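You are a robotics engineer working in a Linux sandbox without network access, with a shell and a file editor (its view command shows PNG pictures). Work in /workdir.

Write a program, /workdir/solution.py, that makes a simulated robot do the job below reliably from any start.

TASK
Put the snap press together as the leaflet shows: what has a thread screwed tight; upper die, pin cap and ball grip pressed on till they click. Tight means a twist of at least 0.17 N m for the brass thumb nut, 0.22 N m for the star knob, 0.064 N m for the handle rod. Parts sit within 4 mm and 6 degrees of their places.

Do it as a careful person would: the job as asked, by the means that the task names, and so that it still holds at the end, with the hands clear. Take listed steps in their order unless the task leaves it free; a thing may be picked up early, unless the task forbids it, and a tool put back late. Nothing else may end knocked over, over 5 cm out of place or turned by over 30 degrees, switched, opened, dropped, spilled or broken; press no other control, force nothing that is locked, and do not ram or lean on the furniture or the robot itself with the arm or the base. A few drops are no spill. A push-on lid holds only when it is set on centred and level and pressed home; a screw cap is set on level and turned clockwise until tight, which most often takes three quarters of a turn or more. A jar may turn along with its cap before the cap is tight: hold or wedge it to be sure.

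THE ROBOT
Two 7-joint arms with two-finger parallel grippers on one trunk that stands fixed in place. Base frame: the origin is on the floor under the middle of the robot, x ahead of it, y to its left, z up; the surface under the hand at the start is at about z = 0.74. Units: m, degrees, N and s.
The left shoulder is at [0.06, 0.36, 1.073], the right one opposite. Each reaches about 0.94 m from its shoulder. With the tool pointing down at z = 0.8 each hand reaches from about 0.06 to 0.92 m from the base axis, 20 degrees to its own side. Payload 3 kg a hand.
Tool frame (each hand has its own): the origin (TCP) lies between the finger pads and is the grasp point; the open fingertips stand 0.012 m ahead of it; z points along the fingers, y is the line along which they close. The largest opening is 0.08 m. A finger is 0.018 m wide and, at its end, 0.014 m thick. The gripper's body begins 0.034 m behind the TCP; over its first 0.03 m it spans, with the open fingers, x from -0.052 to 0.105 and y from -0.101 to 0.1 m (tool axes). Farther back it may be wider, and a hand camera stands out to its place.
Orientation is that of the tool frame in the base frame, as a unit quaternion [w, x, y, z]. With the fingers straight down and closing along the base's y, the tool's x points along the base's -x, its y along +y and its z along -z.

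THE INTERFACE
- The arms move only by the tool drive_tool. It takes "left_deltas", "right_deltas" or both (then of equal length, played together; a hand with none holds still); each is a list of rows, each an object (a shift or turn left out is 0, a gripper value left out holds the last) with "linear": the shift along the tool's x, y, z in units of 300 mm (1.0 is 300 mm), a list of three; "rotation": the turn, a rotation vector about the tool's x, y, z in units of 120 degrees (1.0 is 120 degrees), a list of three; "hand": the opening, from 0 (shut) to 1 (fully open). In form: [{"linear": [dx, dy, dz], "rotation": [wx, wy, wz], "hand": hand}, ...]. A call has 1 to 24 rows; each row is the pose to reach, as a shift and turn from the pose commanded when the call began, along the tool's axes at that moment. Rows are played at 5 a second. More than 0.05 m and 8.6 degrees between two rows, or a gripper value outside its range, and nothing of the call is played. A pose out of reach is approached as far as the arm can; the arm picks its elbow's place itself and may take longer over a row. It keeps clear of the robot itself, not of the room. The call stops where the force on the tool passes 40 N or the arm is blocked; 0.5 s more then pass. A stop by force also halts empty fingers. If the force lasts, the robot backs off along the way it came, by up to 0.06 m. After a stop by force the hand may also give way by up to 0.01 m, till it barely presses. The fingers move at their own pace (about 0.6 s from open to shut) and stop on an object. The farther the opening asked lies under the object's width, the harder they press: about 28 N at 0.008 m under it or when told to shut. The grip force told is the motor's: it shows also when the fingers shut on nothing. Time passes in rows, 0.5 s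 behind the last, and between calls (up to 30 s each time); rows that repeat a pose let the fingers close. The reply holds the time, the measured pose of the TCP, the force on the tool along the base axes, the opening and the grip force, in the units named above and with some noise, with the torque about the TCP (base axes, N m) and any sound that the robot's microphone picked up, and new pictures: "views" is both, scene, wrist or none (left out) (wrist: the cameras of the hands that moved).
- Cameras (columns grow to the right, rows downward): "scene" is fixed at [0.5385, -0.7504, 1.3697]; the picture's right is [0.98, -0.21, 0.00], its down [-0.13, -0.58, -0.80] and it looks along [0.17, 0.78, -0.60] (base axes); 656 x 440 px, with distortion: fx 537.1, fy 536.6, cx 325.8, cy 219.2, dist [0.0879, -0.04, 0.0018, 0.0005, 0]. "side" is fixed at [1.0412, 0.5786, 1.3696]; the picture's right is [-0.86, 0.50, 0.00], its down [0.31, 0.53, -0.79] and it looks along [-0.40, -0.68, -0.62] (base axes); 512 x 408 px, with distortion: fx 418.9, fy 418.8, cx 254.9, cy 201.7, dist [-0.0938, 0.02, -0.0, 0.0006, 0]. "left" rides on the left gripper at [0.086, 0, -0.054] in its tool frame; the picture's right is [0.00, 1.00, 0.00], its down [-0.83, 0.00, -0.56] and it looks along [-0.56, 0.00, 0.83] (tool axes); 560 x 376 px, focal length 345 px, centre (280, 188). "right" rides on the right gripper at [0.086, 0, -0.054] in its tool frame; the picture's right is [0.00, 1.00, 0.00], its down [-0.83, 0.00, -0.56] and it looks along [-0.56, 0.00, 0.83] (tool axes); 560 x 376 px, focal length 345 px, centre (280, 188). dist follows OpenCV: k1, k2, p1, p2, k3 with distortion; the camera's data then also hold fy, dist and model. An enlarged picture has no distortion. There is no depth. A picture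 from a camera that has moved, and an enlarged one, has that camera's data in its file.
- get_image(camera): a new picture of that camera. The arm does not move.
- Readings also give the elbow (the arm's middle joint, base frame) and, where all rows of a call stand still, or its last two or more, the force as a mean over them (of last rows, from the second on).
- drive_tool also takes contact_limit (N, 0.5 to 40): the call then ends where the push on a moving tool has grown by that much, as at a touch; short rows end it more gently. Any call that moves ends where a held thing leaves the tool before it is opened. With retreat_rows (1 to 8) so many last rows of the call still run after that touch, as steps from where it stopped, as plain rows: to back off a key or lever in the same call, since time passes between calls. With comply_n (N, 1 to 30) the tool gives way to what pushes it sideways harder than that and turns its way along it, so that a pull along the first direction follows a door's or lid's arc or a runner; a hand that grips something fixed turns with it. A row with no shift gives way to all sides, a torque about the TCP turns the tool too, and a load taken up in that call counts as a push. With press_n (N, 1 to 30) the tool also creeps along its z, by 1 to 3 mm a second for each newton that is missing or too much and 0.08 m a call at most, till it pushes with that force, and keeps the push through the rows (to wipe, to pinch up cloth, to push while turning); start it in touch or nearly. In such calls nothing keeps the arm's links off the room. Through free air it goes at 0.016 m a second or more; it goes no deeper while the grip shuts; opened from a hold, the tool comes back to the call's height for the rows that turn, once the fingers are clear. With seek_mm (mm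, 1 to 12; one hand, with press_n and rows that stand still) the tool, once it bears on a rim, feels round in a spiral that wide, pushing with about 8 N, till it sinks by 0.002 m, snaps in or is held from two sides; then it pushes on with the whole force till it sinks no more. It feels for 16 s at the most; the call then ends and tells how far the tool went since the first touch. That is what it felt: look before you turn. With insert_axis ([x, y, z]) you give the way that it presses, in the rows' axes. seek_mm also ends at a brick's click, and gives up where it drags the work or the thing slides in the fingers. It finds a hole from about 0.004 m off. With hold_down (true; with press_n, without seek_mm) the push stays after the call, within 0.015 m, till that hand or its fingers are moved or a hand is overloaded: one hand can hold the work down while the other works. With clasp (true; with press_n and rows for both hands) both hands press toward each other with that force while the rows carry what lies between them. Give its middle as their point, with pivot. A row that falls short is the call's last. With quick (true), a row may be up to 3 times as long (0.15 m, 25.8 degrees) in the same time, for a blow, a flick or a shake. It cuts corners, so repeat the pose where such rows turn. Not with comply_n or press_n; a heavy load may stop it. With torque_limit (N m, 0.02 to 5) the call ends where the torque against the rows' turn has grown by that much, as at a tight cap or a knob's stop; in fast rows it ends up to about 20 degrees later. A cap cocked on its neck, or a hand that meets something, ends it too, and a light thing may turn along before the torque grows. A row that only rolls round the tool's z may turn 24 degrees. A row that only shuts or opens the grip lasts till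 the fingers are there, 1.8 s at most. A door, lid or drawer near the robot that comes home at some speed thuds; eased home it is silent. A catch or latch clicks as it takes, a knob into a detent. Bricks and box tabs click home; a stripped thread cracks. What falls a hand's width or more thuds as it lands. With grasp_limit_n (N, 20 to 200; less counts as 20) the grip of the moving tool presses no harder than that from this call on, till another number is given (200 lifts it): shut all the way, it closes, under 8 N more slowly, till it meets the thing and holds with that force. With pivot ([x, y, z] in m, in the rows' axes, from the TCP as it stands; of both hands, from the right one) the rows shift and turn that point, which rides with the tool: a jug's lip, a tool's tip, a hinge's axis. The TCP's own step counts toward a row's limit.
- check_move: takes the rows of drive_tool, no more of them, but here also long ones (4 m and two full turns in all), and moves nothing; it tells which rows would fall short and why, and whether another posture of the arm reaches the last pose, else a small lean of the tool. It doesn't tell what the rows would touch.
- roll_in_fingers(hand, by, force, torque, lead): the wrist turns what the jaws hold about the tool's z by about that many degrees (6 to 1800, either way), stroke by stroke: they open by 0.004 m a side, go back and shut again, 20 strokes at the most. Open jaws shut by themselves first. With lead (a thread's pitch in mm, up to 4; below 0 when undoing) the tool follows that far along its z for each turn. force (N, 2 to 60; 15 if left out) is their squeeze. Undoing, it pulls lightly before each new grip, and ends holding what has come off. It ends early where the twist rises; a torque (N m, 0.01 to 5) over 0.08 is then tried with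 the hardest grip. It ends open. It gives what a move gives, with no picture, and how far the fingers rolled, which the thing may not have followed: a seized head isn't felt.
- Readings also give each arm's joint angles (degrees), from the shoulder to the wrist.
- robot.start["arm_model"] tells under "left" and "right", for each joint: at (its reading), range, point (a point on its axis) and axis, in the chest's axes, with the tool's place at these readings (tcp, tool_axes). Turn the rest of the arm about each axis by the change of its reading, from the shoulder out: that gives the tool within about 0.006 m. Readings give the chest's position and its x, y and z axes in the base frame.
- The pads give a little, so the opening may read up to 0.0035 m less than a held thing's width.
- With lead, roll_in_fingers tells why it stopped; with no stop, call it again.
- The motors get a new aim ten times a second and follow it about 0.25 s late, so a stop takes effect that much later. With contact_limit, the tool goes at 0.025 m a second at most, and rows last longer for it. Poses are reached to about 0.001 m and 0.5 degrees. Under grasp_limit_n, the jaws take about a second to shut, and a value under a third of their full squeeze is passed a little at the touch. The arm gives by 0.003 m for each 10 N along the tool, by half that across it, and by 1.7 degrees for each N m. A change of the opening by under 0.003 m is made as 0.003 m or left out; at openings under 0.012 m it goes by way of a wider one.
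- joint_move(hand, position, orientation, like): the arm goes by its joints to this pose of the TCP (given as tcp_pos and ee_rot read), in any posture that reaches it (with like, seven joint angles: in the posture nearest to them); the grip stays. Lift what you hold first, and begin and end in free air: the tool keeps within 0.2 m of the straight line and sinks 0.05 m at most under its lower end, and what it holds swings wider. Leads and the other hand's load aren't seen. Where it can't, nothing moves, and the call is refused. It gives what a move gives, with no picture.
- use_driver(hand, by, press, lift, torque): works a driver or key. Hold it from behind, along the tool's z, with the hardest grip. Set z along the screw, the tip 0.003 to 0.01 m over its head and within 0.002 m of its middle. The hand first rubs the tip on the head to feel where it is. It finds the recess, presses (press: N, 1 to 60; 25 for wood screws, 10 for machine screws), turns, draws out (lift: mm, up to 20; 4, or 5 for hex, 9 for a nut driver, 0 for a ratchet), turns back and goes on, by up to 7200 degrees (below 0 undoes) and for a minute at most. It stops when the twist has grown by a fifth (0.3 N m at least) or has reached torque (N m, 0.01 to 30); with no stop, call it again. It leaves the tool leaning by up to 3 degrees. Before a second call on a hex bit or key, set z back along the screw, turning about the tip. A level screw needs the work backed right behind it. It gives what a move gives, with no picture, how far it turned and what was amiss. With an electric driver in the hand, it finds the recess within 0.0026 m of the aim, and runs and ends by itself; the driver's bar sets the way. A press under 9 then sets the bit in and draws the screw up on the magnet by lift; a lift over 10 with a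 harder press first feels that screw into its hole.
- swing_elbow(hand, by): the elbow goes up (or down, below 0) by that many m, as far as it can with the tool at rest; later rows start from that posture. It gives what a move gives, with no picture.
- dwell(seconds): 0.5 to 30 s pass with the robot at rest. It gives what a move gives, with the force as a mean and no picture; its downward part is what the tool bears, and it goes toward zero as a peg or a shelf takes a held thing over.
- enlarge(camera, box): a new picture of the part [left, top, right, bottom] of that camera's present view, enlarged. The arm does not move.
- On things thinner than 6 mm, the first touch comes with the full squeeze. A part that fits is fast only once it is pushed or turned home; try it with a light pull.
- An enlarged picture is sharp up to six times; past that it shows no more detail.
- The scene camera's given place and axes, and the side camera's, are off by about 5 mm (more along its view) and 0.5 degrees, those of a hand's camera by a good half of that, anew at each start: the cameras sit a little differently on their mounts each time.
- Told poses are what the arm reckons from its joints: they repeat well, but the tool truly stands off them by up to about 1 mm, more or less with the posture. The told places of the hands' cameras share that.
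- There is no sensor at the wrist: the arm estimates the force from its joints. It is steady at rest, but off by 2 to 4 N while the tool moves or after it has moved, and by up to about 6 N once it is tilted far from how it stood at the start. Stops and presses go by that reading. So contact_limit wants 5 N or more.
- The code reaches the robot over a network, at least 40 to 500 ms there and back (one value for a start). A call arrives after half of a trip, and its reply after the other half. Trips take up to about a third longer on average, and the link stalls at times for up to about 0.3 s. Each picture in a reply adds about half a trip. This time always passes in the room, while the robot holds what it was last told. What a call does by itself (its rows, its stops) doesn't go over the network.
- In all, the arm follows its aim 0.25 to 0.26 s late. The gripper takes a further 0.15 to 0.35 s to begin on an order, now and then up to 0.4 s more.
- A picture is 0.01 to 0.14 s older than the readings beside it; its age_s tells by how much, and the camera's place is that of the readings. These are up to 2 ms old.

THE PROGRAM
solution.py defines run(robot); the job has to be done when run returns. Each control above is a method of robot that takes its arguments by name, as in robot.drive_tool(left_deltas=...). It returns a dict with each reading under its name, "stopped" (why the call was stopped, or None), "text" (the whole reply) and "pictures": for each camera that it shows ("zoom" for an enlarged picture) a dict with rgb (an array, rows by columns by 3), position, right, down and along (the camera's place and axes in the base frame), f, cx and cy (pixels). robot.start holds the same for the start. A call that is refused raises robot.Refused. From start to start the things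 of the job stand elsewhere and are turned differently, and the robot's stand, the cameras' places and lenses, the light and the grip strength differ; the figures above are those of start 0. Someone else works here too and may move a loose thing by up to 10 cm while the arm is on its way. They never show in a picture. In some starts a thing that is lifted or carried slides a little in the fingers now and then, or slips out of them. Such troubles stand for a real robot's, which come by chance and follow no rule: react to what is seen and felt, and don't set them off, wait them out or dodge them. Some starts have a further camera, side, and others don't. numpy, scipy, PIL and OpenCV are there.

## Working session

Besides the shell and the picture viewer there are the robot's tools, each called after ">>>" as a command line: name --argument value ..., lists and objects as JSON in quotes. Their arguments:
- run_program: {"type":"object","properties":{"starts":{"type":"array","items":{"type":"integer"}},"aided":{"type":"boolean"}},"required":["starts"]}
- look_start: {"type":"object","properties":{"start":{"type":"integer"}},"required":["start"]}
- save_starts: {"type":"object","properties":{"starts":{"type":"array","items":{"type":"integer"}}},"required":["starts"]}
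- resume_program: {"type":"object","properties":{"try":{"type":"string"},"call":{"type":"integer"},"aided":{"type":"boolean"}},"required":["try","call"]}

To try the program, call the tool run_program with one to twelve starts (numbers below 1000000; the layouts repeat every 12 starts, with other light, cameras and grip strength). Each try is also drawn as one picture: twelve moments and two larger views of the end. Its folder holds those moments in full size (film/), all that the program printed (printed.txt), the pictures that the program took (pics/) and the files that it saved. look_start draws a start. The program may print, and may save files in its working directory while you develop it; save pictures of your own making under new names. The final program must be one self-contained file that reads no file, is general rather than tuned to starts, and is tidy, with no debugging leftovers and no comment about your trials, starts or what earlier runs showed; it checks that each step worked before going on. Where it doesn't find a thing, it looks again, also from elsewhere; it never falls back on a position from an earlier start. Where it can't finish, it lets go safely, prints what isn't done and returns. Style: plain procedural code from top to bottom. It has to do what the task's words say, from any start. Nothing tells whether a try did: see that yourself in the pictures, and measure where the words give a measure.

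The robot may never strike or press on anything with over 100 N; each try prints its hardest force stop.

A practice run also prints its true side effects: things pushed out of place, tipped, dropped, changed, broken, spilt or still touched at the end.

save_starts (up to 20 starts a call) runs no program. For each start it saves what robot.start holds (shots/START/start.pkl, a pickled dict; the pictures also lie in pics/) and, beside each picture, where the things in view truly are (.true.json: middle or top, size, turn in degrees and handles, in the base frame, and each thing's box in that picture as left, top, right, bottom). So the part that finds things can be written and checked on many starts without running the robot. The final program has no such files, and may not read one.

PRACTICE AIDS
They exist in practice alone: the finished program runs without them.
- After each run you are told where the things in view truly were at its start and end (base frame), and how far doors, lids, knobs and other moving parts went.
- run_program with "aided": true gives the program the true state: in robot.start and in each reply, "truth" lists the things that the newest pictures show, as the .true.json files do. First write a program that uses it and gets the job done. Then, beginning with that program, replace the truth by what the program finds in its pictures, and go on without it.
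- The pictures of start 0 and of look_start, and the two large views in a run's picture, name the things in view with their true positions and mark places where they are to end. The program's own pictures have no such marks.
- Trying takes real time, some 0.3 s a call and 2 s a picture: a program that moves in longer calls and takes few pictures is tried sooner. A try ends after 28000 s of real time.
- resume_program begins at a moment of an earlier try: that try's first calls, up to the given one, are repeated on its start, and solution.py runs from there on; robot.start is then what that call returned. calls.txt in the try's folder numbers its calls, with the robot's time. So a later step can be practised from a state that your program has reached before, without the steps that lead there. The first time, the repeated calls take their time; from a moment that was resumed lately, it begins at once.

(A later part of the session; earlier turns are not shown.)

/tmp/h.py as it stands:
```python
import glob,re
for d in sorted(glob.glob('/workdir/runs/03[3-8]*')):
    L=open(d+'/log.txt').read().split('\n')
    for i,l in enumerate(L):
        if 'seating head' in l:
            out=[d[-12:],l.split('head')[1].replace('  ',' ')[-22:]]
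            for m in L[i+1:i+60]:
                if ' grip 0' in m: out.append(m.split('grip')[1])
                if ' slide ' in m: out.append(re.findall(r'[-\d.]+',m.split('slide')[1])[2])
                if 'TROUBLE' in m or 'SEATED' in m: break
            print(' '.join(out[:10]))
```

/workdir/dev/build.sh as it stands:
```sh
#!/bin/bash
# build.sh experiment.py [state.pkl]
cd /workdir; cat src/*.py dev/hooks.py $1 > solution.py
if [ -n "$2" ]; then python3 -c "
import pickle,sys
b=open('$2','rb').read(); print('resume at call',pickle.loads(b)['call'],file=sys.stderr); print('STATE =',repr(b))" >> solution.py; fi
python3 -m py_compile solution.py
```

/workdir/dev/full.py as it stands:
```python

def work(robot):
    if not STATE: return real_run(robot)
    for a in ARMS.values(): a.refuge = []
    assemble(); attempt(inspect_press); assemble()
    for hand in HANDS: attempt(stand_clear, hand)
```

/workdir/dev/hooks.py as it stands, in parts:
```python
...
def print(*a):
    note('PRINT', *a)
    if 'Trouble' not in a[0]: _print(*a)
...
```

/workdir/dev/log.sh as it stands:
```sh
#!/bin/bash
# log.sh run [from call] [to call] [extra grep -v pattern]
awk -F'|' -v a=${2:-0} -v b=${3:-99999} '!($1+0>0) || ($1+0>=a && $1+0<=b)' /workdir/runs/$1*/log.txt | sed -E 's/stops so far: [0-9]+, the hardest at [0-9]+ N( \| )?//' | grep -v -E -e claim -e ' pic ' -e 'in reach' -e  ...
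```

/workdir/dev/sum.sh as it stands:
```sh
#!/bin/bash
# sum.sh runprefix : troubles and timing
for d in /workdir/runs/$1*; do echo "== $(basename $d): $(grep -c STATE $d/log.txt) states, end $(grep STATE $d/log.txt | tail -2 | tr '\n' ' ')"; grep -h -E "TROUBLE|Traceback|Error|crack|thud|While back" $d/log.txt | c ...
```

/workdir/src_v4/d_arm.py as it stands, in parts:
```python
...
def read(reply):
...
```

>>> run_program --starts '[1,3,5,8]' --aided true

```text
start 1: the program ran to its end; ended at 780 s after 535 calls; force stops 0; side effects: sp ball is still touched; picture: runs/041_start1/film.png
truly, at the start (base frame, m): press base middle [0.726, -0.009, 0.818], turned -75.0 degrees; die holder middle [0.74, -0.143, 0.75], turned -101.0 degrees; cupped lower die middle [0.844, -0.205, 0.767], turned -91.0 degrees; cloth fence middle [0.598, -0.25, 0.745], turned -102.0 degrees; square spacer middle [0.858, 0.087, 0.757], turned -91.0 degrees; press head middle [0.64, 0.134, 0.787], turned -88.0 degrees; clamp collar middle [0.915, 0.252, 0.744], turned -119.0 degrees; return spring middle [0.793, 0.192, 0.752], turned -62.0 degrees; press ram middle [0.743, 0.285, 0.78], turned -94.0 degrees; lever block middle [0.628, 0.216, 0.758], turned -66.0 degrees; pivot pin middle [0.843, -0.295, 0.772], turned -91.0 degrees; brass thumb nut middle [0.591, -0.042, 0.747], turned -54.0 degrees; brass thumb nut middle [0.582, -0.12, 0.747], turned -84.0 degrees; star knob middle [0.82, 0.3, 0.75], turned -63.0 degrees; brass upper die middle [0.844, -0.25, 0.769], turned -91.0 degrees; pin cap middle [0.68, -0.152, 0.747], turned -69.0 degrees
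truly, at the end (base frame, m): press base middle [0.726, -0.009, 0.818], turned -75.0 degrees; die holder middle [0.74, -0.143, 0.75], turned -101.0 degrees; cupped lower die middle [0.844, -0.205, 0.767], turned -91.0 degrees; cloth fence middle [0.598, -0.25, 0.745], turned -102.0 degrees; square spacer middle [0.858, 0.087, 0.757], turned -91.0 degrees; press head middle [0.64, 0.134, 0.787], turned -88.0 degrees; clamp collar middle [0.915, 0.252, 0.744], turned -119.0 degrees; return spring middle [0.793, 0.192, 0.752], turned -62.0 degrees; press ram middle [0.743, 0.285, 0.78], turned -94.0 degrees; lever block middle [0.628, 0.216, 0.758], turned -66.0 degrees; pivot pin middle [0.843, -0.295, 0.772], turned -91.0 degrees; brass thumb nut middle [0.591, -0.042, 0.747], turned -54.0 degrees; brass thumb nut middle [0.582, -0.12, 0.747], turned -84.0 degrees; star knob middle [0.82, 0.3, 0.75], turned -63.0 degrees; brass upper die middle [0.844, -0.25, 0.769], turned -91.0 degrees; pin cap middle [0.68, -0.152, 0.747], turned -69.0 degrees

start 3: the program ran to its end; ended at 757 s after 488 calls; force stops 0; side effects: sp ball is still touched; picture: runs/041_start3/film.png
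truly, at the start (base frame, m): press base middle [0.742, 0.099, 0.818], turned -91.0 degrees; die holder middle [0.867, -0.023, 0.75], turned -98.0 degrees; cupped lower die middle [0.805, -0.115, 0.767], turned -76.0 degrees; cloth fence middle [0.594, -0.087, 0.745], turned -96.0 degrees; square spacer middle [0.923, 0.209, 0.757], turned -76.0 degrees; press head middle [0.668, 0.244, 0.787], turned -88.0 degrees; clamp collar middle [0.93, 0.336, 0.744], turned -62.0 degrees; return spring middle [0.804, 0.308, 0.752], turned -122.0 degrees; press ram middle [0.685, 0.348, 0.78], turned -88.0 degrees; lever block middle [0.62, 0.348, 0.758], turned -99.0 degrees; pivot pin middle [0.827, -0.202, 0.772], turned -76.0 degrees; brass thumb nut middle [0.776, -0.022, 0.747], turned -91.0 degrees; brass thumb nut middle [0.717, -0.18, 0.747], turned -98.0 degrees; star knob middle [0.767, 0.413, 0.75], turned -122.0 degrees; brass upper die middle [0.816, -0.159, 0.769], turned -76.0 degrees; pin cap middle [0.548, -0.114, 0.747], turned -88.0 degrees
truly, at the end (base frame, m): press base middle [0.742, 0.099, 0.818], turned -91.0 degrees; die holder middle [0.867, -0.023, 0.75], turned -98.0 degrees; cupped lower die middle [0.805, -0.115, 0.767], turned -76.0 degrees; cloth fence middle [0.594, -0.087, 0.745], turned -96.0 degrees; square spacer middle [0.923, 0.209, 0.757], turned -76.0 degrees; press head middle [0.668, 0.244, 0.787], turned -88.0 degrees; clamp collar middle [0.93, 0.336, 0.744], turned -62.0 degrees; return spring middle [0.804, 0.308, 0.752], turned -122.0 degrees; press ram middle [0.685, 0.348, 0.78], turned -88.0 degrees; lever block middle [0.62, 0.348, 0.758], turned -99.0 degrees; pivot pin middle [0.827, -0.202, 0.772], turned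 -76.0 degrees; brass thumb nut middle [0.776, -0.022, 0.747], turned -91.0 degrees; brass thumb nut middle [0.717, -0.18, 0.747], turned -98.0 degrees; star knob middle [0.767, 0.413, 0.75], turned -122.0 degrees; brass upper die middle [0.816, -0.159, 0.769], turned -76.0 degrees; pin cap middle [0.548, -0.114, 0.747], turned -88.0 degrees

start 5: the program ran to its end; ended at 1798 s after 754 calls; force stops 0; side effects: sp ball on the floor; picture: runs/041_start5/film.png
truly, at the start (base frame, m): press base middle [0.747, -0.004, 0.818], turned -91.0 degrees; die holder middle [0.718, -0.148, 0.75], turned -92.0 degrees; cupped lower die middle [0.827, -0.133, 0.767], turned -81.0 degrees; cloth fence middle [0.59, -0.116, 0.745], turned -107.0 degrees; square spacer middle [0.889, 0.169, 0.757], turned -108.0 degrees; press head middle [0.726, 0.156, 0.787], turned -105.0 degrees; clamp collar middle [0.861, 0.245, 0.744], turned -93.0 degrees; return spring middle [0.839, 0.184, 0.752], turned -72.0 degrees; press ram middle [0.697, 0.343, 0.78], turned -93.0 degrees; lever block middle [0.678, 0.273, 0.758], turned -106.0 degrees; pivot pin middle [0.841, -0.222, 0.772], turned -81.0 degrees; brass thumb nut middle [0.653, -0.128, 0.747], turned -85.0 degrees; brass thumb nut middle [0.729, -0.283, 0.747], turned -80.0 degrees; star knob middle [0.91, 0.322, 0.75], turned -103.0 degrees; brass upper die middle [0.834, -0.177, 0.769], turned -81.0 degrees; pin cap middle [0.645, -0.246, 0.747], turned -73.0 degrees
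truly, at the end (base frame, m): press base middle [0.747, -0.004, 0.818], turned -91.0 degrees; die holder middle [0.718, -0.148, 0.75], turned -92.0 degrees; cupped lower die middle [0.827, -0.133, 0.767], turned -81.0 degrees; cloth fence middle [0.59, -0.116, 0.745], turned -107.0 degrees; square spacer middle [0.889, 0.169, 0.757], turned -108.0 degrees; press head middle [0.726, 0.156, 0.787], turned -105.0 degrees; clamp collar middle [0.861, 0.245, 0.744], turned -93.0 degrees; return spring middle [0.839, 0.184, 0.752], turned -72.0 degrees; press ram middle [0.697, 0.343, 0.78], turned -93.0 degrees; lever block middle [0.678, 0.273, 0.758], turned -106.0 degrees; pivot pin middle [0.841, -0.222, 0.772], turned -81.0 degrees; brass thumb nut middle [0.653, -0.128, 0.747], turned -85.0 degrees; brass thumb nut middle [0.729, -0.283, 0.747], turned -80.0 degrees; star knob middle [0.91, 0.322, 0.75], turned -103.0 degrees; brass upper die middle [0.834, -0.177, 0.769], turned -81.0 degrees; pin cap middle [0.645, -0.246, 0.747], turned -73.0 degrees

start 8: the program ran to its end; ended at 825 s after 596 calls; force stops 0; side effects: sp ball is still touched; picture: runs/041_start8/film.png
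truly, at the start (base frame, m): press base middle [0.778, -0.018, 0.818], turned -93.0 degrees; die holder middle [0.637, -0.04, 0.75], turned -79.0 degrees; cupped lower die middle [0.855, -0.186, 0.767], turned -112.0 degrees; cloth fence middle [0.568, -0.261, 0.745], turned -103.0 degrees; square spacer middle [0.905, 0.129, 0.757], turned -63.0 degrees; press head middle [0.738, 0.156, 0.787], turned -100.0 degrees; clamp collar middle [0.908, 0.244, 0.744], turned -81.0 degrees; return spring middle [0.851, 0.271, 0.752], turned -76.0 degrees; press ram middle [0.668, 0.257, 0.78], turned -89.0 degrees; lever block middle [0.571, 0.218, 0.758], turned -92.0 degrees; pivot pin middle [0.822, -0.27, 0.772], turned -112.0 degrees; brass thumb nut middle [0.575, -0.094, 0.747], turned -75.0 degrees; brass thumb nut middle [0.647, -0.169, 0.747], turned -52.0 degrees; star knob middle [0.796, 0.354, 0.75], turned -124.0 degrees; brass upper die middle [0.838, -0.228, 0.769], turned -112.0 degrees; pin cap middle [0.701, -0.262, 0.747], turned -121.0 degrees
truly, at the end (base frame, m): press base middle [0.778, -0.018, 0.818], turned -93.0 degrees; die holder middle [0.637, -0.04, 0.75], turned -79.0 degrees; cupped lower die middle [0.855, -0.186, 0.767], turned -112.0 degrees; cloth fence middle [0.568, -0.261, 0.745], turned -103.0 degrees; square spacer middle [0.905, 0.129, 0.757], turned -63.0 degrees; press head middle [0.738, 0.156, 0.787], turned -100.0 degrees; clamp collar middle [0.908, 0.244, 0.744], turned -81.0 degrees; return spring middle [0.851, 0.271, 0.752], turned -76.0 degrees; press ram middle [0.668, 0.257, 0.78], turned -89.0 degrees; lever block middle [0.571, 0.218, 0.758], turned -92.0 degrees; pivot pin middle [0.822, -0.27, 0.772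], turned -112.0 degrees; brass thumb nut middle [0.575, -0.094, 0.747], turned -75.0 degrees; brass thumb nut middle [0.647, -0.169, 0.747], turned -52.0 degrees; star knob middle [0.796, 0.354, 0.75], turned -124.0 degrees; brass upper die middle [0.838, -0.228, 0.769], turned -112.0 degrees; pin cap middle [0.701, -0.262, 0.747], turned -121.0 degrees
```

```bash
cd /workdir; dev/build.sh dev/full.py; for d in runs/041*; do echo == $d; grep -E "TROUBLE|BALL IN|PLAN| hole |setup|Error" $d/log.txt | cut -c1-130 | head -24; done
```

```text
== runs/041_start1
15|46 PLAN ball 12.49 ([ 758.28 -255.08] (right 0 32 True))
47|90 hole 0.87 223 [0.64 0.25 0.73]
47|90 PLAN ball 210.09 ([ 673. -423.] (right 0 32 False) (left 0 32 True) [570.  20.] (right 0 32 True))
122|202 hole 0.86 0 [0. 0. 0.]
133|218 hole 0.91 0 [0. 0. 0.]
145|230 hole 0.83 2 [-0.64 -0.18 -0.74]
157|243 hole 0.89 0 [0. 0. 0.]
167|255 hole 0.85 0 [0. 0. 0.]
189|290 BALL IN 1 0
196|311 setup the right arm cannot follow its way
222|354 hole 0.81 259 [-0.03  0.07  1.  ]
222|354 PLAN ball 209.57 ([ 656.12 -427.89] (right 0 32 False) (left 0 32 True) [570.  20.] (right 0 32 True))
297|467 hole 0.86 0 [0. 0. 0.]
308|478 hole 0.91 0 [0. 0. 0.]
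320|490 hole 0.83 4 [-0.65 -0.2  -0.74]
332|503 hole 0.88 0 [0. 0. 0.]
342|514 hole 0.86 0 [0. 0. 0.]
364|550 BALL IN 2 0
366|552 setup the right arm cannot follow its way
388|590 hole 0.68 19 [-0.96  0.08  0.26]
397|598 hole 0.63 212 [-0.97  0.04  0.22]
397|598 PLAN ball 242.00 ([ 623.01 -429.4 ] (right -30 32 False) (left 0 32 True) [570.  20.] (right 0 32 True))
466|695 hole 0.86 0 [0. 0. 0.]
477|706 hole 0.91 0 [0. 0. 0.]
== runs/041_start3
16|47 PLAN ball 13.98 ([709.88 -32.89] (right -7 32 True))
27|61 setup the right arm cannot follow its way
50|103 hole 0.78 269 [-0.59  0.36  0.72]
50|103 PLAN ball 233.70 ([ 552.34 -386.07] (right 0 32 False) (left 0 32 True) [570.  80.] (right -7 32 True))
135|236 hole 0.96 0 [0. 0. 0.]
140|243 hole 0.92 0 [0. 0. 0.]
150|259 hole 0.90 0 [0. 0. 0.]
163|273 hole 0.92 0 [0. 0. 0.]
180|294 hole 0.91 0 [0. 0. 0.]
201|323 BALL IN 1 0
203|326 setup the right arm cannot follow its way
227|371 hole 0.75 200 [-0.05  0.03  1.  ]
227|371 PLAN ball 212.01 ([ 644.38 -461.55] (right 0 32 False) (left 0 32 True) [570.  80.] (right -7 32 True))
241|397 TROUBLE the ball slipped out of the fingers
266|433 hole 0.67 213 [-0.04  0.03  1.  ]
266|433 PLAN ball 212.16 ([ 642.21 -302.41] (right 0 32 False) (left 0 32 True) [570.  80.] (right -7 32 True))
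341|547 hole 0.97 0 [0. 0. 0.]
346|555 hole 0.91 0 [0. 0. 0.]
356|570 hole 0.91 0 [0. 0. 0.]
369|585 hole 0.92 0 [0. 0. 0.]
386|606 hole 0.91 0 [0. 0. 0.]
407|634 BALL IN 2 1
409|637 setup the right arm cannot follow its way
433|682 hole 0.64 0 [0. 0. 0.]
== runs/041_start5
16|45 PLAN ball 14.31 ([ 751.27 -209.84] (right -7 32 True))
47|88 hole 0.81 0 [0. 0. 0.]
56|96 hole 0.70 13 [-0.95 -0.02 -0.32]
59|99 hole 0.64 0 [0. 0. 0.]
62|102 hole 0.57 0 [0. 0. 0.]
72|114 hole 0.81 78 [-0.8   0.02 -0.6 ]
72|114 PLAN ball 14.79 ([ 604.69 -358.67] (right -7 32 True))
95|142 BALL IN 1 0
178|351 TROUBLE the ball cannot be found
259|562 TROUBLE the ball cannot be found
339|776 TROUBLE the ball cannot be found
422|983 TROUBLE the ball cannot be found
505|1188 TROUBLE the ball cannot be found
584|1383 TROUBLE the ball cannot be found
666|1585 TROUBLE the ball cannot be found
750|1783 TROUBLE the ball cannot be found
== runs/041_start8
16|45 PLAN ball 8.17 ([ 712.17 -168.92] (right 0 32 True))
46|85 hole 0.66 159 [-0.17  0.05  0.98]
46|85 PLAN ball 167.11 ([652.51  48.7 ] (left 0 32 False) (right 0 32 True))
114|178 BALL IN 1 0
139|218 hole 0.91 224 [0.65 0.23 0.73]
139|218 PLAN ball 206.32 ([ 672.76 -424.63] (right 0 32 False) (left 0 32 True) [570.  60.] (right 0 32 True))
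209|317 hole 0.97 0 [0. 0. 0.]
218|325 hole 0.90 0 [0. 0. 0.]
221|328 hole 0.89 0 [0. 0. 0.]
234|342 hole 0.89 10 [-0.66 -0.2  -0.72]
249|360 hole 0.88 0 [0. 0. 0.]
269|389 TROUBLE the ball slipped out of the fingers
291|420 hole 0.92 221 [-0.05  0.02  1.  ]
291|420 PLAN ball 206.05 ([ 762.92 -199.56] (right 0 32 False) (left 0 32 True) [570.  60.] (right 0 32 True))
364|523 hole 0.98 0 [0. 0. 0.]
373|531 hole 0.92 0 [0. 0. 0.]
376|534 hole 0.89 0 [0. 0. 0.]
390|549 hole 0.90 8 [-0.64 -0.31 -0.7 ]
405|566 hole 0.88 0 [0. 0. 0.]
431|602 BALL IN 2 1
433|604 setup the right arm cannot follow its way
456|642 hole 0.85 237 [-0.04  0.03  1.  ]
456|642 PLAN ball 205.88 ([ 655.73 -429.93] (right 0 32 False) (left 0 32 True) [570.  60.] (right 0 32 True))
528|743 hole 0.98 0 [0. 0. 0.]
```

>>> run_program --starts '[158,160,162,166]'

```text
start 158: the program ran to its end; ended at 1389 s after 782 calls; force stops 0; side effects: none; picture: runs/042_start158/film.png
truly, at the start (base frame, m): press base middle [0.742, 0.014, 0.818], turned -75.0 degrees; die holder middle [0.717, -0.163, 0.75], turned -62.0 degrees; cupped lower die middle [0.861, -0.202, 0.767], turned -111.0 degrees; cloth fence middle [0.568, -0.131, 0.745], turned -84.0 degrees; square spacer middle [0.805, 0.157, 0.757], turned -120.0 degrees; press head middle [0.636, 0.172, 0.787], turned -74.0 degrees; clamp collar middle [0.91, 0.154, 0.744], turned -123.0 degrees; return spring middle [0.821, 0.271, 0.752], turned -113.0 degrees; press ram middle [0.874, 0.28, 0.78], turned -57.0 degrees; lever block middle [0.6, 0.265, 0.758], turned -99.0 degrees; pivot pin middle [0.829, -0.286, 0.772], turned -111.0 degrees; brass thumb nut middle [0.635, -0.164, 0.747], turned -70.0 degrees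; brass thumb nut middle [0.634, -0.215, 0.747], turned -104.0 degrees; star knob middle [0.836, 0.218, 0.75], turned -71.0 degrees; brass upper die middle [0.845, -0.244, 0.769], turned -111.0 degrees; pin cap middle [0.699, -0.337, 0.747], turned -57.0 degrees
truly, at the end (base frame, m): press base middle [0.742, 0.014, 0.818], turned -75.0 degrees; die holder middle [0.699, 0.003, 0.771], turned -53.0 degrees; cupped lower die middle [0.699, 0.003, 0.783], turned -86.0 degrees; cloth fence middle [0.73, 0.01, 0.765], turned -75.0 degrees; square spacer middle [0.791, 0.026, 0.822], turned -75.0 degrees; press head middle [0.745, 0.014, 0.887], turned -76.0 degrees; clamp collar middle [0.791, 0.026, 0.879], turned 151.0 degrees; return spring middle [0.699, 0.002, 0.887], turned -149.0 degrees; press ram middle [0.699, 0.002, 0.869], turned 52.0 degrees; lever block middle [0.716, 0.007, 0.928], turned -77.0 degrees; pivot pin middle [0.737, 0.013, 0.921], turned 14.0 degrees; brass thumb nut middle [0.743, -0.04, 0.777], turned -50.0 degrees; brass thumb nut middle [0.717, 0.061, 0.777], turned -171.0 degrees; star knob middle [0.791, 0.026, 0.893], turned 169.0 degrees; brass upper die middle [0.699, 0.003, 0.826], turned -35.0 degrees; pin cap middle [0.743, -0.012, 0.921], turned -163.0 degrees
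The snap press is put together.

start 160: the program ran to its end; ended at 1580 s after 888 calls; force stops 0; side effects: none; picture: runs/042_start160/film.png
truly, at the start (base frame, m): press base middle [0.73, -0.012, 0.818], turned -78.0 degrees; die holder middle [0.749, -0.168, 0.75], turned -61.0 degrees; cupped lower die middle [0.83, -0.189, 0.767], turned -92.0 degrees; cloth fence middle [0.581, -0.272, 0.745], turned -94.0 degrees; square spacer middle [0.872, 0.101, 0.757], turned -79.0 degrees; press head middle [0.644, 0.165, 0.787], turned -68.0 degrees; clamp collar middle [0.88, 0.175, 0.744], turned -107.0 degrees; return spring middle [0.811, 0.183, 0.752], turned -109.0 degrees; press ram middle [0.688, 0.323, 0.78], turned -117.0 degrees; lever block middle [0.651, 0.246, 0.758], turned -112.0 degrees; pivot pin middle [0.827, -0.279, 0.772], turned -92.0 degrees; brass thumb nut middle [0.565, -0.067, 0.747], turned -99.0 degrees; brass thumb nut middle [0.646, -0.151, 0.747], turned -125.0 degrees; star knob middle [0.879, 0.278, 0.75], turned -95.0 degrees; brass upper die middle [0.828, -0.234, 0.769], turned -92.0 degrees; pin cap middle [0.702, -0.289, 0.747], turned -90.0 degrees
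truly, at the end (base frame, m): press base middle [0.73, -0.012, 0.818], turned -78.0 degrees; die holder middle [0.687, -0.021, 0.771], turned -53.0 degrees; cupped lower die middle [0.687, -0.021, 0.783], turned -83.0 degrees; cloth fence middle [0.718, -0.015, 0.765], turned -78.0 degrees; square spacer middle [0.779, -0.001, 0.822], turned -168.0 degrees; press head middle [0.733, -0.011, 0.887], turned -78.0 degrees; clamp collar middle [0.779, 0.0, 0.879], turned 175.0 degrees; return spring middle [0.686, -0.021, 0.887], turned -49.0 degrees; press ram middle [0.687, -0.021, 0.869], turned 95.0 degrees; lever block middle [0.704, -0.016, 0.928], turned -78.0 degrees; pivot pin middle [0.725, -0.012, 0.921], turned -168.0 degrees; brass thumb nut middle [0.729, -0.065, 0.777], turned -90.0 degrees; brass thumb nut middle [0.706, 0.037, 0.777], turned -33.0 degrees; star knob middle [0.779, -0.001, 0.893], turned 167.0 degrees; brass upper die middle [0.687, -0.021, 0.826], turned -39.0 degrees; pin cap middle [0.73, -0.037, 0.921], turned -168.0 degrees
The snap press is put together.

start 162: the program ran to its end; ended at 2190 s after 1109 calls; force stops 0; side effects: none; picture: runs/042_start162/film.png
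truly, at the start (base frame, m): press base middle [0.78, 0.093, 0.818], turned -75.0 degrees; die holder middle [0.861, -0.068, 0.75], turned -83.0 degrees; cupped lower die middle [0.792, -0.1, 0.767], turned -88.0 degrees; cloth fence middle [0.581, -0.128, 0.745], turned -109.0 degrees; square spacer middle [0.905, 0.275, 0.757], turned -93.0 degrees; press head middle [0.725, 0.259, 0.787], turned -97.0 degrees; clamp collar middle [0.86, 0.346, 0.744], turned -63.0 degrees; return spring middle [0.749, 0.352, 0.752], turned -69.0 degrees; press ram middle [0.696, 0.382, 0.78], turned -88.0 degrees; lever block middle [0.623, 0.338, 0.758], turned -107.0 degrees; pivot pin middle [0.795, -0.19, 0.772], turned -88.0 degrees; brass thumb nut middle [0.591, -0.008, 0.747], turned -87.0 degrees; brass thumb nut middle [0.735, -0.073, 0.747], turned -106.0 degrees; star knob middle [0.832, 0.288, 0.75], turned -77.0 degrees; brass upper die middle [0.794, -0.145, 0.769], turned -88.0 degrees; pin cap middle [0.653, -0.165, 0.747], turned -67.0 degrees
truly, at the end (base frame, m): press base middle [0.78, 0.096, 0.818], turned -76.0 degrees; die holder middle [0.736, 0.085, 0.771], turned -132.0 degrees; cupped lower die middle [0.737, 0.085, 0.783], turned -81.0 degrees; cloth fence middle [0.767, 0.092, 0.765], turned -76.0 degrees; square spacer middle [0.828, 0.108, 0.822], turned -166.0 degrees; press head middle [0.782, 0.097, 0.887], turned -77.0 degrees; clamp collar middle [0.828, 0.108, 0.879], turned -4.0 degrees; return spring middle [0.736, 0.086, 0.887], turned -25.0 degrees; press ram middle [0.736, 0.086, 0.869], turned 65.0 degrees; lever block middle [0.753, 0.091, 0.928], turned -77.0 degrees; pivot pin middle [0.774, 0.096, 0.921], turned -167.0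 degrees; brass thumb nut middle [0.779, 0.042, 0.777], turned 165.0 degrees; brass thumb nut middle [0.754, 0.143, 0.777], turned -105.0 degrees; star knob middle [0.828, 0.108, 0.893], turned -131.0 degrees; brass upper die middle [0.736, 0.086, 0.826], turned -33.0 degrees; pin cap middle [0.78, 0.071, 0.921], turned -167.0 degrees
The snap press is put together.

start 166: the program ran to its end; ended at 1639 s after 903 calls; force stops 0; side effects: none; picture: runs/042_start166/film.png
truly, at the start (base frame, m): press base middle [0.761, -0.024, 0.818], turned -87.0 degrees; die holder middle [0.715, -0.179, 0.75], turned -73.0 degrees; cupped lower die middle [0.837, -0.222, 0.767], turned -106.0 degrees; cloth fence middle [0.562, -0.094, 0.745], turned -86.0 degrees; square spacer middle [0.898, 0.108, 0.757], turned -53.0 degrees; press head middle [0.688, 0.139, 0.787], turned -94.0 degrees; clamp collar middle [0.839, 0.105, 0.744], turned -101.0 degrees; return spring middle [0.806, 0.271, 0.752], turned -104.0 degrees; press ram middle [0.684, 0.21, 0.78], turned -128.0 degrees; lever block middle [0.625, 0.284, 0.758], turned -86.0 degrees; pivot pin middle [0.812, -0.308, 0.772], turned -106.0 degrees; brass thumb nut middle [0.63, -0.165, 0.747], turned -73.0 degrees; brass thumb nut middle [0.59, -0.223, 0.747], turned -119.0 degrees; star knob middle [0.863, 0.197, 0.75], turned -94.0 degrees; brass upper die middle [0.825, -0.265, 0.769], turned -106.0 degrees; pin cap middle [0.652, -0.28, 0.747], turned -64.0 degrees
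truly, at the end (base frame, m): press base middle [0.761, -0.023, 0.818], turned -87.0 degrees; die holder middle [0.716, -0.025, 0.771], turned -76.0 degrees; cupped lower die middle [0.717, -0.025, 0.783], turned -103.0 degrees; cloth fence middle [0.748, -0.024, 0.765], turned -87.0 degrees; square spacer middle [0.811, -0.021, 0.822], turned 2.0 degrees; press head middle [0.764, -0.023, 0.887], turned -88.0 degrees; clamp collar middle [0.812, -0.02, 0.879], turned -176.0 degrees; return spring middle [0.716, -0.024, 0.887], turned -71.0 degrees; press ram middle [0.717, -0.024, 0.869], turned 80.0 degrees; lever block middle [0.734, -0.023, 0.927], turned -88.0 degrees; pivot pin middle [0.755, -0.023, 0.921], turned 2.0 degrees; brass thumb nut middle [0.751, -0.076, 0.777], turned -51.0 degrees; brass thumb nut middle [0.746, 0.028, 0.777], turned -41.0 degrees; star knob middle [0.811, -0.021, 0.893], turned -174.0 degrees; brass upper die middle [0.717, -0.024, 0.826], turned -23.0 degrees; pin cap middle [0.756, -0.048, 0.921], turned -178.0 degrees
The snap press is put together.
```

```bash
cd /workdir; dev/sum.sh 042 20; sed -i 's/03\[3-8\]/04[2-9]/' /tmp/h.py; cp /tmp/h.py dev/head.py; python3 /tmp/h.py;  for r in runs/042*; do grep INSPECT $r/log.txt | awk '{$1="";$2="";printf "%s;", $0}'; echo; done
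```

```text
== 042_start158: 18 states, end 772|1379 STATE ball 782|1389 STATE end 
== 042_start160: 18 states, end 878|1569 STATE ball 888|1580 STATE end 
788|1455 TROUBLE the ball is not where it was
== 042_start162: 18 states, end 1092|2166 STATE ball 1109|2190 STATE end 
12|42 TROUBLE the holder is not where it was
453|949 TROUBLE the collar does not show in its place
855|1727 TROUBLE the pin does not show in its place
== 042_start166: 18 states, end 893|1628 STATE ball 903|1639 STATE end 
140|276 TROUBLE the second nut is not where it was
221|450 TROUBLE the grip on the spacer failed
348|653 TROUBLE the collar does not show in its place
042_start158 -1.] [-0.97 -0.25 0. ]  0.72 [ 0.19 -0.15 -0.42  0.    0.15  0.07] 52.81 3.31 -0.09
042_start160 -1.] [-0.98 -0.22 0. ]  0.72 [-0.48  0.15  0.02  0.27 -0.09  0.01] 53.58 29.48 54.08 31.08 53.88 3.28 -0.12
042_start162 -1.] [-0.97 -0.24 0. ]  0.72 [-0.38  0.21 -0.32  0.13  0.33  0.08] 52.64 30.84 52.14 32.04 53.14 2.24 -0.16
042_start166 9] [-0.99 -0.04 -0.12]  0.72 [-0.23  0.14 -0.12  0.15  0.12  0.07] 53.24 2.84 -0.06
  lower die 0.67;  upper die 0.86;  cap 0.70;  ball 0.91;
  lower die 0.65;  upper die 0.94;  cap 0.52;  ball 0.92;
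  lower die 0.28;  upper die 0.75;  cap 0.55;  ball 0.94;  lower die 0.54;
  lower die 0.70;  upper die 0.92;  cap 0.64;  ball 0.91;
```

```bash
cd /workdir; dev/log.sh 042_start166 210 262 'close_in 30|contact_limit' | cut -c1-170 | head -24; grep -E "PLAN|PULL|DRAG|STATE" runs/042_start162/log.txt | cut -c1-150 | grep -v STATE
```

```text
210|425 press base 0.64 [-0.44  0.38 -0.  ] [ 0.02  0.04 -0.13]
210|425 SEATED second nut (0.61 0.61 0.31 0.30 0.28) [ 0.06  0.21 -0.38  0.36  0.03 -0.  ]
210|425 STATE second nut
210|425 PLAN spacer 156.82 ([896.83 107.07] (left -30 35.89 False) [570.  20.] (right -14 28 True))
217|444 take spacer 0.89 [898.51 106.42 739.57  -0.     0.    36.94] [ 1.68 -0.65 -0.43 -0.    0.   -0.16]
219|448 close_in 4 [0.54 0.26 0.65] [ 0.15 -0.15  0.03] [-3.1  2.1 -0.6]
220|448 close_in 0 [0.44 0.66 0.55] [ 0.01 -0.22  0.01] [-2.8  0.4 -0.6]
221|450 gripped 27.70 35.89 [-2.8  0.6  0.5]
221|450 TROUBLE the grip on the spacer failed
243|478 examine spacer ((0.88 332 [0. 0. 1.]) (0.85 318 [0.   0.01 1.  ])) [898.4  107.28 739.47]
243|478 tone spacer 1.90
243|478 PLAN spacer 120.64 ([898.4  107.28] (left -30 28 True))
247|488 take spacer 0.92 [898.85 107.31 739.42  -0.     0.   -33.38] [ 0.45  0.04 -0.58 -0.    0.    0.48]
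249|491 close_in 4 [-0.2   0.06  0.4 ] [ 0.19  0.07 -0.01] [-2.5  0.3  1. ]
250|492 close_in 0 [-0.2  -0.34  0.6 ] [ 0.19  0.07 -0.01] [-2.3  1.9 -3.1]
251|493 gripped 27.40 28 [-3.2  4.1 -2. ]
252|495 seating spacer [ 0.5   0.02 -0.87] [-0.87 -0.04 -0.5 ]
262|510 press base 0.65 [ 0.29 -2.61 -0.59] [-0.02  0.   -0.05]
262|510 grip 0.71 [-0.07  0.25  0.2  -0.26 -0.15  0.25]
6|6 PLAN holder 36.15 ([861.21 -67.47] (right -30 30 True))
36|76 PLAN holder 221.00 ([ 929.04 -133.71] (right 50 30 False) [570. 120.] (left 0 30 True))
36|76 PLAN ball 60.09 ([ 864.95 -139.74] (right -21 32 True) [ 750. -380.])
57|122 PLAN holder 221.00 ([ 929.04 -133.71] (right 50 30 False) [570. 120.] (left 0 30 True))
108|209 PLAN lower die 27.52 ([792.11 -99.04] (right -14 17 True))
141|262 PLAN fence 43.92 ([ 580.71 -126.9 ] (left 7 21.80 True))
170|314 PLAN first nut 106.45 ([735.46 -71.72] (left -7 24.70 True))
256|524 PLAN second nut 59.08 ([591.22  -7.55] (right -21 24.70 True))
363|777 PLAN spacer 62.56 ([905.41 274.58] (left -21 28 True))
398|845 PLAN head 3.14 ([725.85 258.53] (left 0 35.90 True))
428|904 PLAN collar 40.39 ([861.11 345.48] (left -14 33 True))
465|968 PLAN knob 80.16 ([832.66 288.06] (left -7 32.50 True))
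535|1150 PLAN spring 8.88 ([749.48 351.28] (left -7 22.80 True))
560|1194 PLAN ram 184.14 ([696.9  382.34] (left 0 16 False) (right -14 25 True))
623|1301 PLAN upper die 405.90 ([ 793.63 -144.01] (right 0 13 False) (left -21 7 False) (right -7 13 True))
746|1520 PLAN lever 5.05 ([623.84 338.19] (left 0 16 True))
776|1576 PLAN pin 213.73 ([ 795.15 -188.99] (right -21 8 False) (left 0 16 True))
867|1748 PLAN cap 31.29 ([ 652.8  -164.01] (right -14 16 True))
934|1848 PLAN rod 57.49 ([ 796.84 -238.96] (right -21 14 True))
1052|2101 PLAN ball 20.32 ([ 751.44 -380.41] (right -14 32 True))
```

View /workdir/runs/042_start162/film.png

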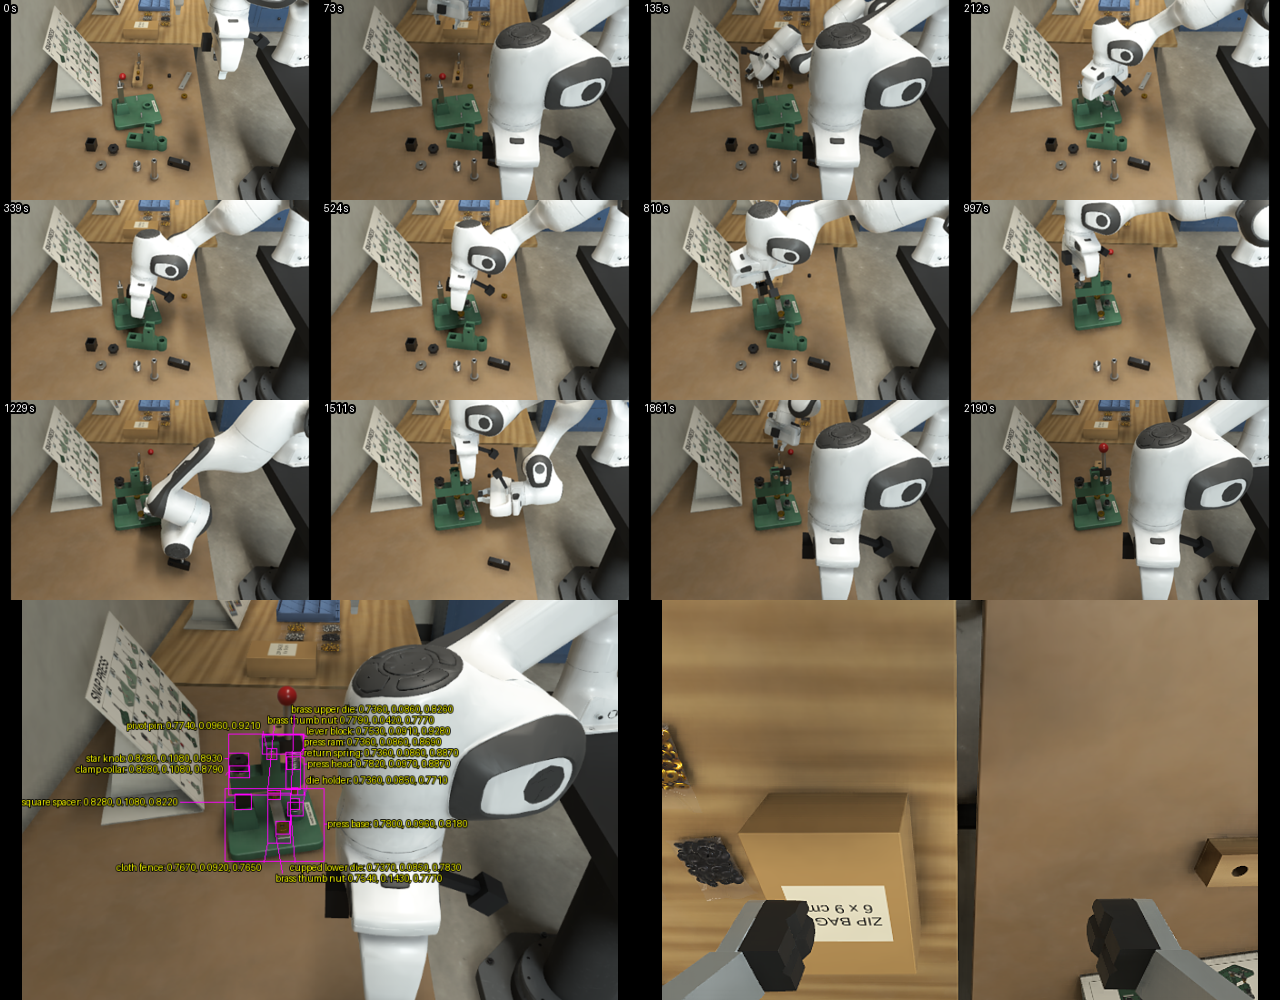

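```bash
cd /workdir; cat dev/drop.py; grep -h -B12 "left the tool" runs/0{30,31,33,34,36,38,41}*/log.txt | grep -E "gripped|left the tool|seating|meet at|^--" | cut -c1-120
```

```text
_move = move
_D = SimpleNamespace(parts=set(), rng=None)
def move(hand, *route, **k):
    arm = ARMS[hand]
    if arm.holds in _D.parts and arm.holds not in FITTED and k.get('pace') == 18 and len(route) > 2 and _D.rng.uniform() < (0.4 if arm.holds in ('upper die', 'ram') else 0.9):
        _D.parts.remove(arm.holds); cut = int(_D.rng.integers(0, len(route) - 1))
        if cut: _move(hand, *route[:cut], **k)
        note('TROUBLE-INJECT', arm.holds, (arm.pose @ arm.grip)[:3, 3], cut, len(route))
        _move(hand, *route[cut:cut + 3], pace=18, opening=arm.width + 6)
        _move(hand, arm.aim, opening=0, rest=3)
        return _move(hand, *route[min(cut + 3, len(route) - 1):], **k)
    return _move(hand, *route, **k)
_GIVEN_UP = set()
def assemble():
    for name in SEATS:
        needs = {SEATS[name][0], {'head': 'spacer', 'collar': 'head', 'knob': 'collar', 'ram': 'spring', 'pin': 'lever', 'rod': 'pin', 'lever': 'ram'}.get(name, 'base')}
        if name not in FITTED and name not in _GIVEN_UP and needs <= set(FITTED):
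            JOB.failed_goals = []
            for _ in range(2 * (name == "spacer")): attempt(draw_press_nearer)
            t = _N.t
            if not any(attempt(install, name, count % 3 == 2) for count in range(7) if _N.t < t + 520):
                note('TROUBLE-GAVEUP', name); _GIVEN_UP.add(name); save('gaveup_' + name)
def work(robot):
    _D.rng = np.random.default_rng(int(robot.start['pictures']['left']['rgb'].sum()))
    _D.parts = set(_D.rng.choice(list(SEATS), 10, replace=False))
    real_run(robot)
461|1019 gripped 11.90 13 [-5.5  1.8  0.1]
463|1022 seating upper die [ 0.99  0.02 -0.12] [0.12 0.   0.99]
467|1048   > drive_tool {} stopped in row 24 (right hand): the held thing left the tool; the commanded pose is now the m
--
461|1015 meet at [ 640. -200.  820.] [ 0.08  0.8  -0.6 ] [ 0.08 -0.8  -0.6 ]
465|1037   > drive_tool {} stopped in row 20 (right hand): the held thing left the tool; the commanded pose is now the m
--
741|1306 gripped 14.90 16 [-2.2  4.1  0.4]
743|1310 seating pin [ 0.41 -0.56 -0.72] [-0.03 -0.8   0.6 ]
753|1324   > drive_tool {} stopped in row 8 (left hand): the held thing left the tool; the commanded pose is now the mea
--
349|742 gripped 32.30 32.50 [-0.7 -0.2  1.5]
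352|746   > drive_tool {} stopped in row 6 (left hand): the held thing left the tool; the commanded pose is now the meas
--
806|1597 gripped 7.00 8 [-0.6  0.8  6.6]
807|1600 meet at [640. 200. 820.] [-0.18  0.71 -0.68] [-0.18 -0.71 -0.68]
817|1615   > drive_tool {} stopped in row 6 (right hand): the held thing left the tool; the commanded pose is now the me
--
874|1802 gripped 6.50 8 [ 0.  -0.1  2.7]
878|1811 meet at [640.   0. 820.] [ 0.18  0.71 -0.68] [ 0.18 -0.71 -0.68]
888|1826   > drive_tool {} stopped in row 5 (right hand): the held thing left the tool; the commanded pose is now the me
--
869|1582 seating rod [-0.14  0.19 -0.97] [ 0.58 -0.78 -0.24]
879|1598   > drive_tool {} heard: thud | stopped in row 6 (right hand): the held thing left the tool; the commanded pose
--
906|1636 gripped 12.90 14 [ 0.8 -0.2  0.3]
907|1638   > drive_tool {} stopped in row 4 (right hand): the held thing left the tool; the commanded pose is now the me
--
903|1606 gripped 30.90 32 [-0.2 -0.2 -0.1]
904|1608 seating ball [ 0.09  0.08 -0.99] [-0.72 -0.69 -0.12]
906|1615   > drive_tool {} stopped in row 24 (right hand): the held thing left the tool; the commanded pose is now the m
--
1168|1962 seating ball [ 0.42 -0.55 -0.72] [-0.44  0.57 -0.69]
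1175|1979   > drive_tool {} stopped in row 21 (left hand): the held thing left the tool; the commanded pose is now the m
--
1353|2268 seating ball [-0.01 -0.   -1.  ] [-0.91 -0.42  0.01]
1357|2283   > drive_tool {} stopped in row 5 (left hand): the held thing left the tool; the commanded pose is now the me
--
64|114 gripped 21.60 21.80 [ 0.3 -2.2  0.5]
65|116 seating fence [ 0.01 -0.24 -0.97] [-0.02  0.97 -0.24]
67|119   > drive_tool {} stopped in row 9 (left hand): the held thing left the tool; the commanded pose is now the measu
--
234|387 gripped 30.40 32 [-0.5 -0.7  0. ]
235|388 meet at [ 640. -200.  860.] [0. 1. 0.] [ 0. -1. -0.]
241|397   > drive_tool {} stopped in row 7 (right hand): the held thing left the tool; the commanded pose is now the mea
--
266|381 gripped 31.00 32 [-1.9  2.4 -0.1]
267|382 seating ball [ 0. -0. -1.] [-0.67 -0.74 -0.  ]
269|389   > drive_tool {} stopped in row 24 (right hand): the held thing left the tool; the commanded pose is now the me
```

```bash
cd /workdir; cat > dev/final.sh <<'E'
#!/bin/bash
cd /workdir; cat src/*.py | grep -v -E '^\s*note\(' > ${1:-solution.py}; python3 -m py_compile ${1:-solution.py}
E
chmod +x dev/final.sh; dev/final.sh /tmp/final.py; wc /tmp/final.py; grep -n -E "note|TRUTH" /tmp/final.py; awk 'length>120{print FILENAME":"FNR": "length}' src/*.py | while IFS=: read f n l; do sed -n ${n}p $f | grep -v -E '^\s*note\(' ; done
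cat > dev/unused.py <<'E'
import ast,sys,collections
t=ast.parse(open('/tmp/final.py').read())
loads=collections.Counter(n.id for n in ast.walk(t) if isinstance(n,ast.Name) and isinstance(n.ctx,ast.Load))
for n in t.body:
    if isinstance(n,ast.FunctionDef):
        if not loads[n.name] and n.name!='run': print('unused def',n.name)
        l={m.id for m in ast.walk(n) if isinstance(m,ast.Name) and isinstance(m.ctx,ast.Load)}
        s={m.id for m in ast.walk(n) if isinstance(m,ast.Name) and isinstance(m.ctx,ast.Store)}|{a.arg for m in ast.walk(n) if isinstance(m,ast.arguments) for a in m.args}
        if s-l-{'_'}: print(n.name,s-l-{'_'})
    elif isinstance(n,ast.Assign):
        for m in ast.walk(n):
            if isinstance(m,ast.Name) and isinstance(m.ctx,ast.Store) and not loads[m.id]: print('unused',m.id)
import builtins
defined={n.id for n in ast.walk(t) if isinstance(n,ast.Name) and isinstance(n.ctx,ast.Store)}|{n.name for n in ast.walk(t) if isinstance(n,(ast.FunctionDef,ast.ClassDef,ast.ExceptHandler))}|{n.arg for n in ast.walk(t) if isinstance(n,ast.arg)}|{a.asname or a.name for n in ast.walk(t) if isinstance(n,(ast.Import,ast.ImportFrom)) for a in n.names}|set(dir(builtins))
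print('undefined',set(loads)-defined)
E
python3 dev/unused.py
```

```text
  2062  13164 100480 /tmp/final.py
    mine, others = (np.array([[*apply(pose, shape.middle), shape.radius] for shape, pose in side]) for side in (these, those))
            if (abs(apply(relative, other.middle) - shape.middle) > reach + abs(relative[:3, :3]) @ (other.high - other.middle)).any():
    return turned("black", peg(8.9, 0, 9.1), *(apply(turn(z=a), lobe) for a in range(0, 360, 60)), below=5.4, above=4.05)
RACKED = {"lower die": shift(0, 70, 17), "upper die": shift(0, 25, 16), "pin": shift(0, -20, 4), "rod": shift(0, -70, 4)}
    return [(SHAPES[name], np.eye(4))] + [(SHAPES[part], RACKED[part] if name == "rack" else inv(POSES[name]) @ POSES[part])
    for batch, least in [([name], 0.38 if name == "rack" else 0.25) for name in LARGE] + [(names, 0.45), (names, 0.38), (names, 0.3)]:
    pitch = angle_between(Z, reach) - np.degrees(np.arccos(min(1, (span ** 2 + 327 ** 2 - 393 ** 2) / (2 * span * 327)))) - 14.6
    return np.array([-SIDE[hand] * np.degrees(np.arctan2(reach[1], reach[0])), pitch, 0, angle_between(-Z, back) - pitch,
            read(JOB.robot.joint_move(hand=hand, position=((arm.aim[:3, 3] - arm.bias) / 1000).tolist(), like=joints.tolist(),
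        if (lean >= 30 and not side or not short) and gap(hand_at(np.eye(4), width + 8), [(SHAPES[name], pose)], 1) >= 1:
    costs += [cost < np.inf and crowding(hand, tool, way / 3, grip.width + 8, others) for cost, tool in zip(costs, tools)]
        if relative[2, 2] < 0.4 and all(gap(hand_at(np.eye(4), held.width + a), hand_at(relative, grip.width + b), 1) > 0.6
    space = np.min([space - norm(SHAPES[name].high[:2])] + [norm(grid[:, :2] - spot) - 180 for spot in away_from], axis=0)
    """The hand, its pose with shut fingers behind a thumb nut, and the pull that draws the press toward its shoulder."""
    _, pull = cheapest([(300 * abs(unit(pull) @ tool[:3, 1]) ** 2, pull) for pull in pulls], cost_after)    # sideways it slips
        change, seen = fit([(view, np.eye(4), members, bodies(*parts)) for view in views], np.eye(4), spread, pivot=spot)
    """Finds a thing that is not where it was: in its seat or its hole, round its last place, then all over the table."""
        poses = [spot @ turn(z=yaw) @ rest for spot in free_spots(name) for rest in rests(name) for yaw in range(0, 360, 45)]
        reply = move_both({pusher: [shift(*(unit(way) * depth * shares[pusher])) @ starts[pusher]] for pusher in shares})
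look_at_grip {'others'}
hand_over {'seen'}
undefined set()
```

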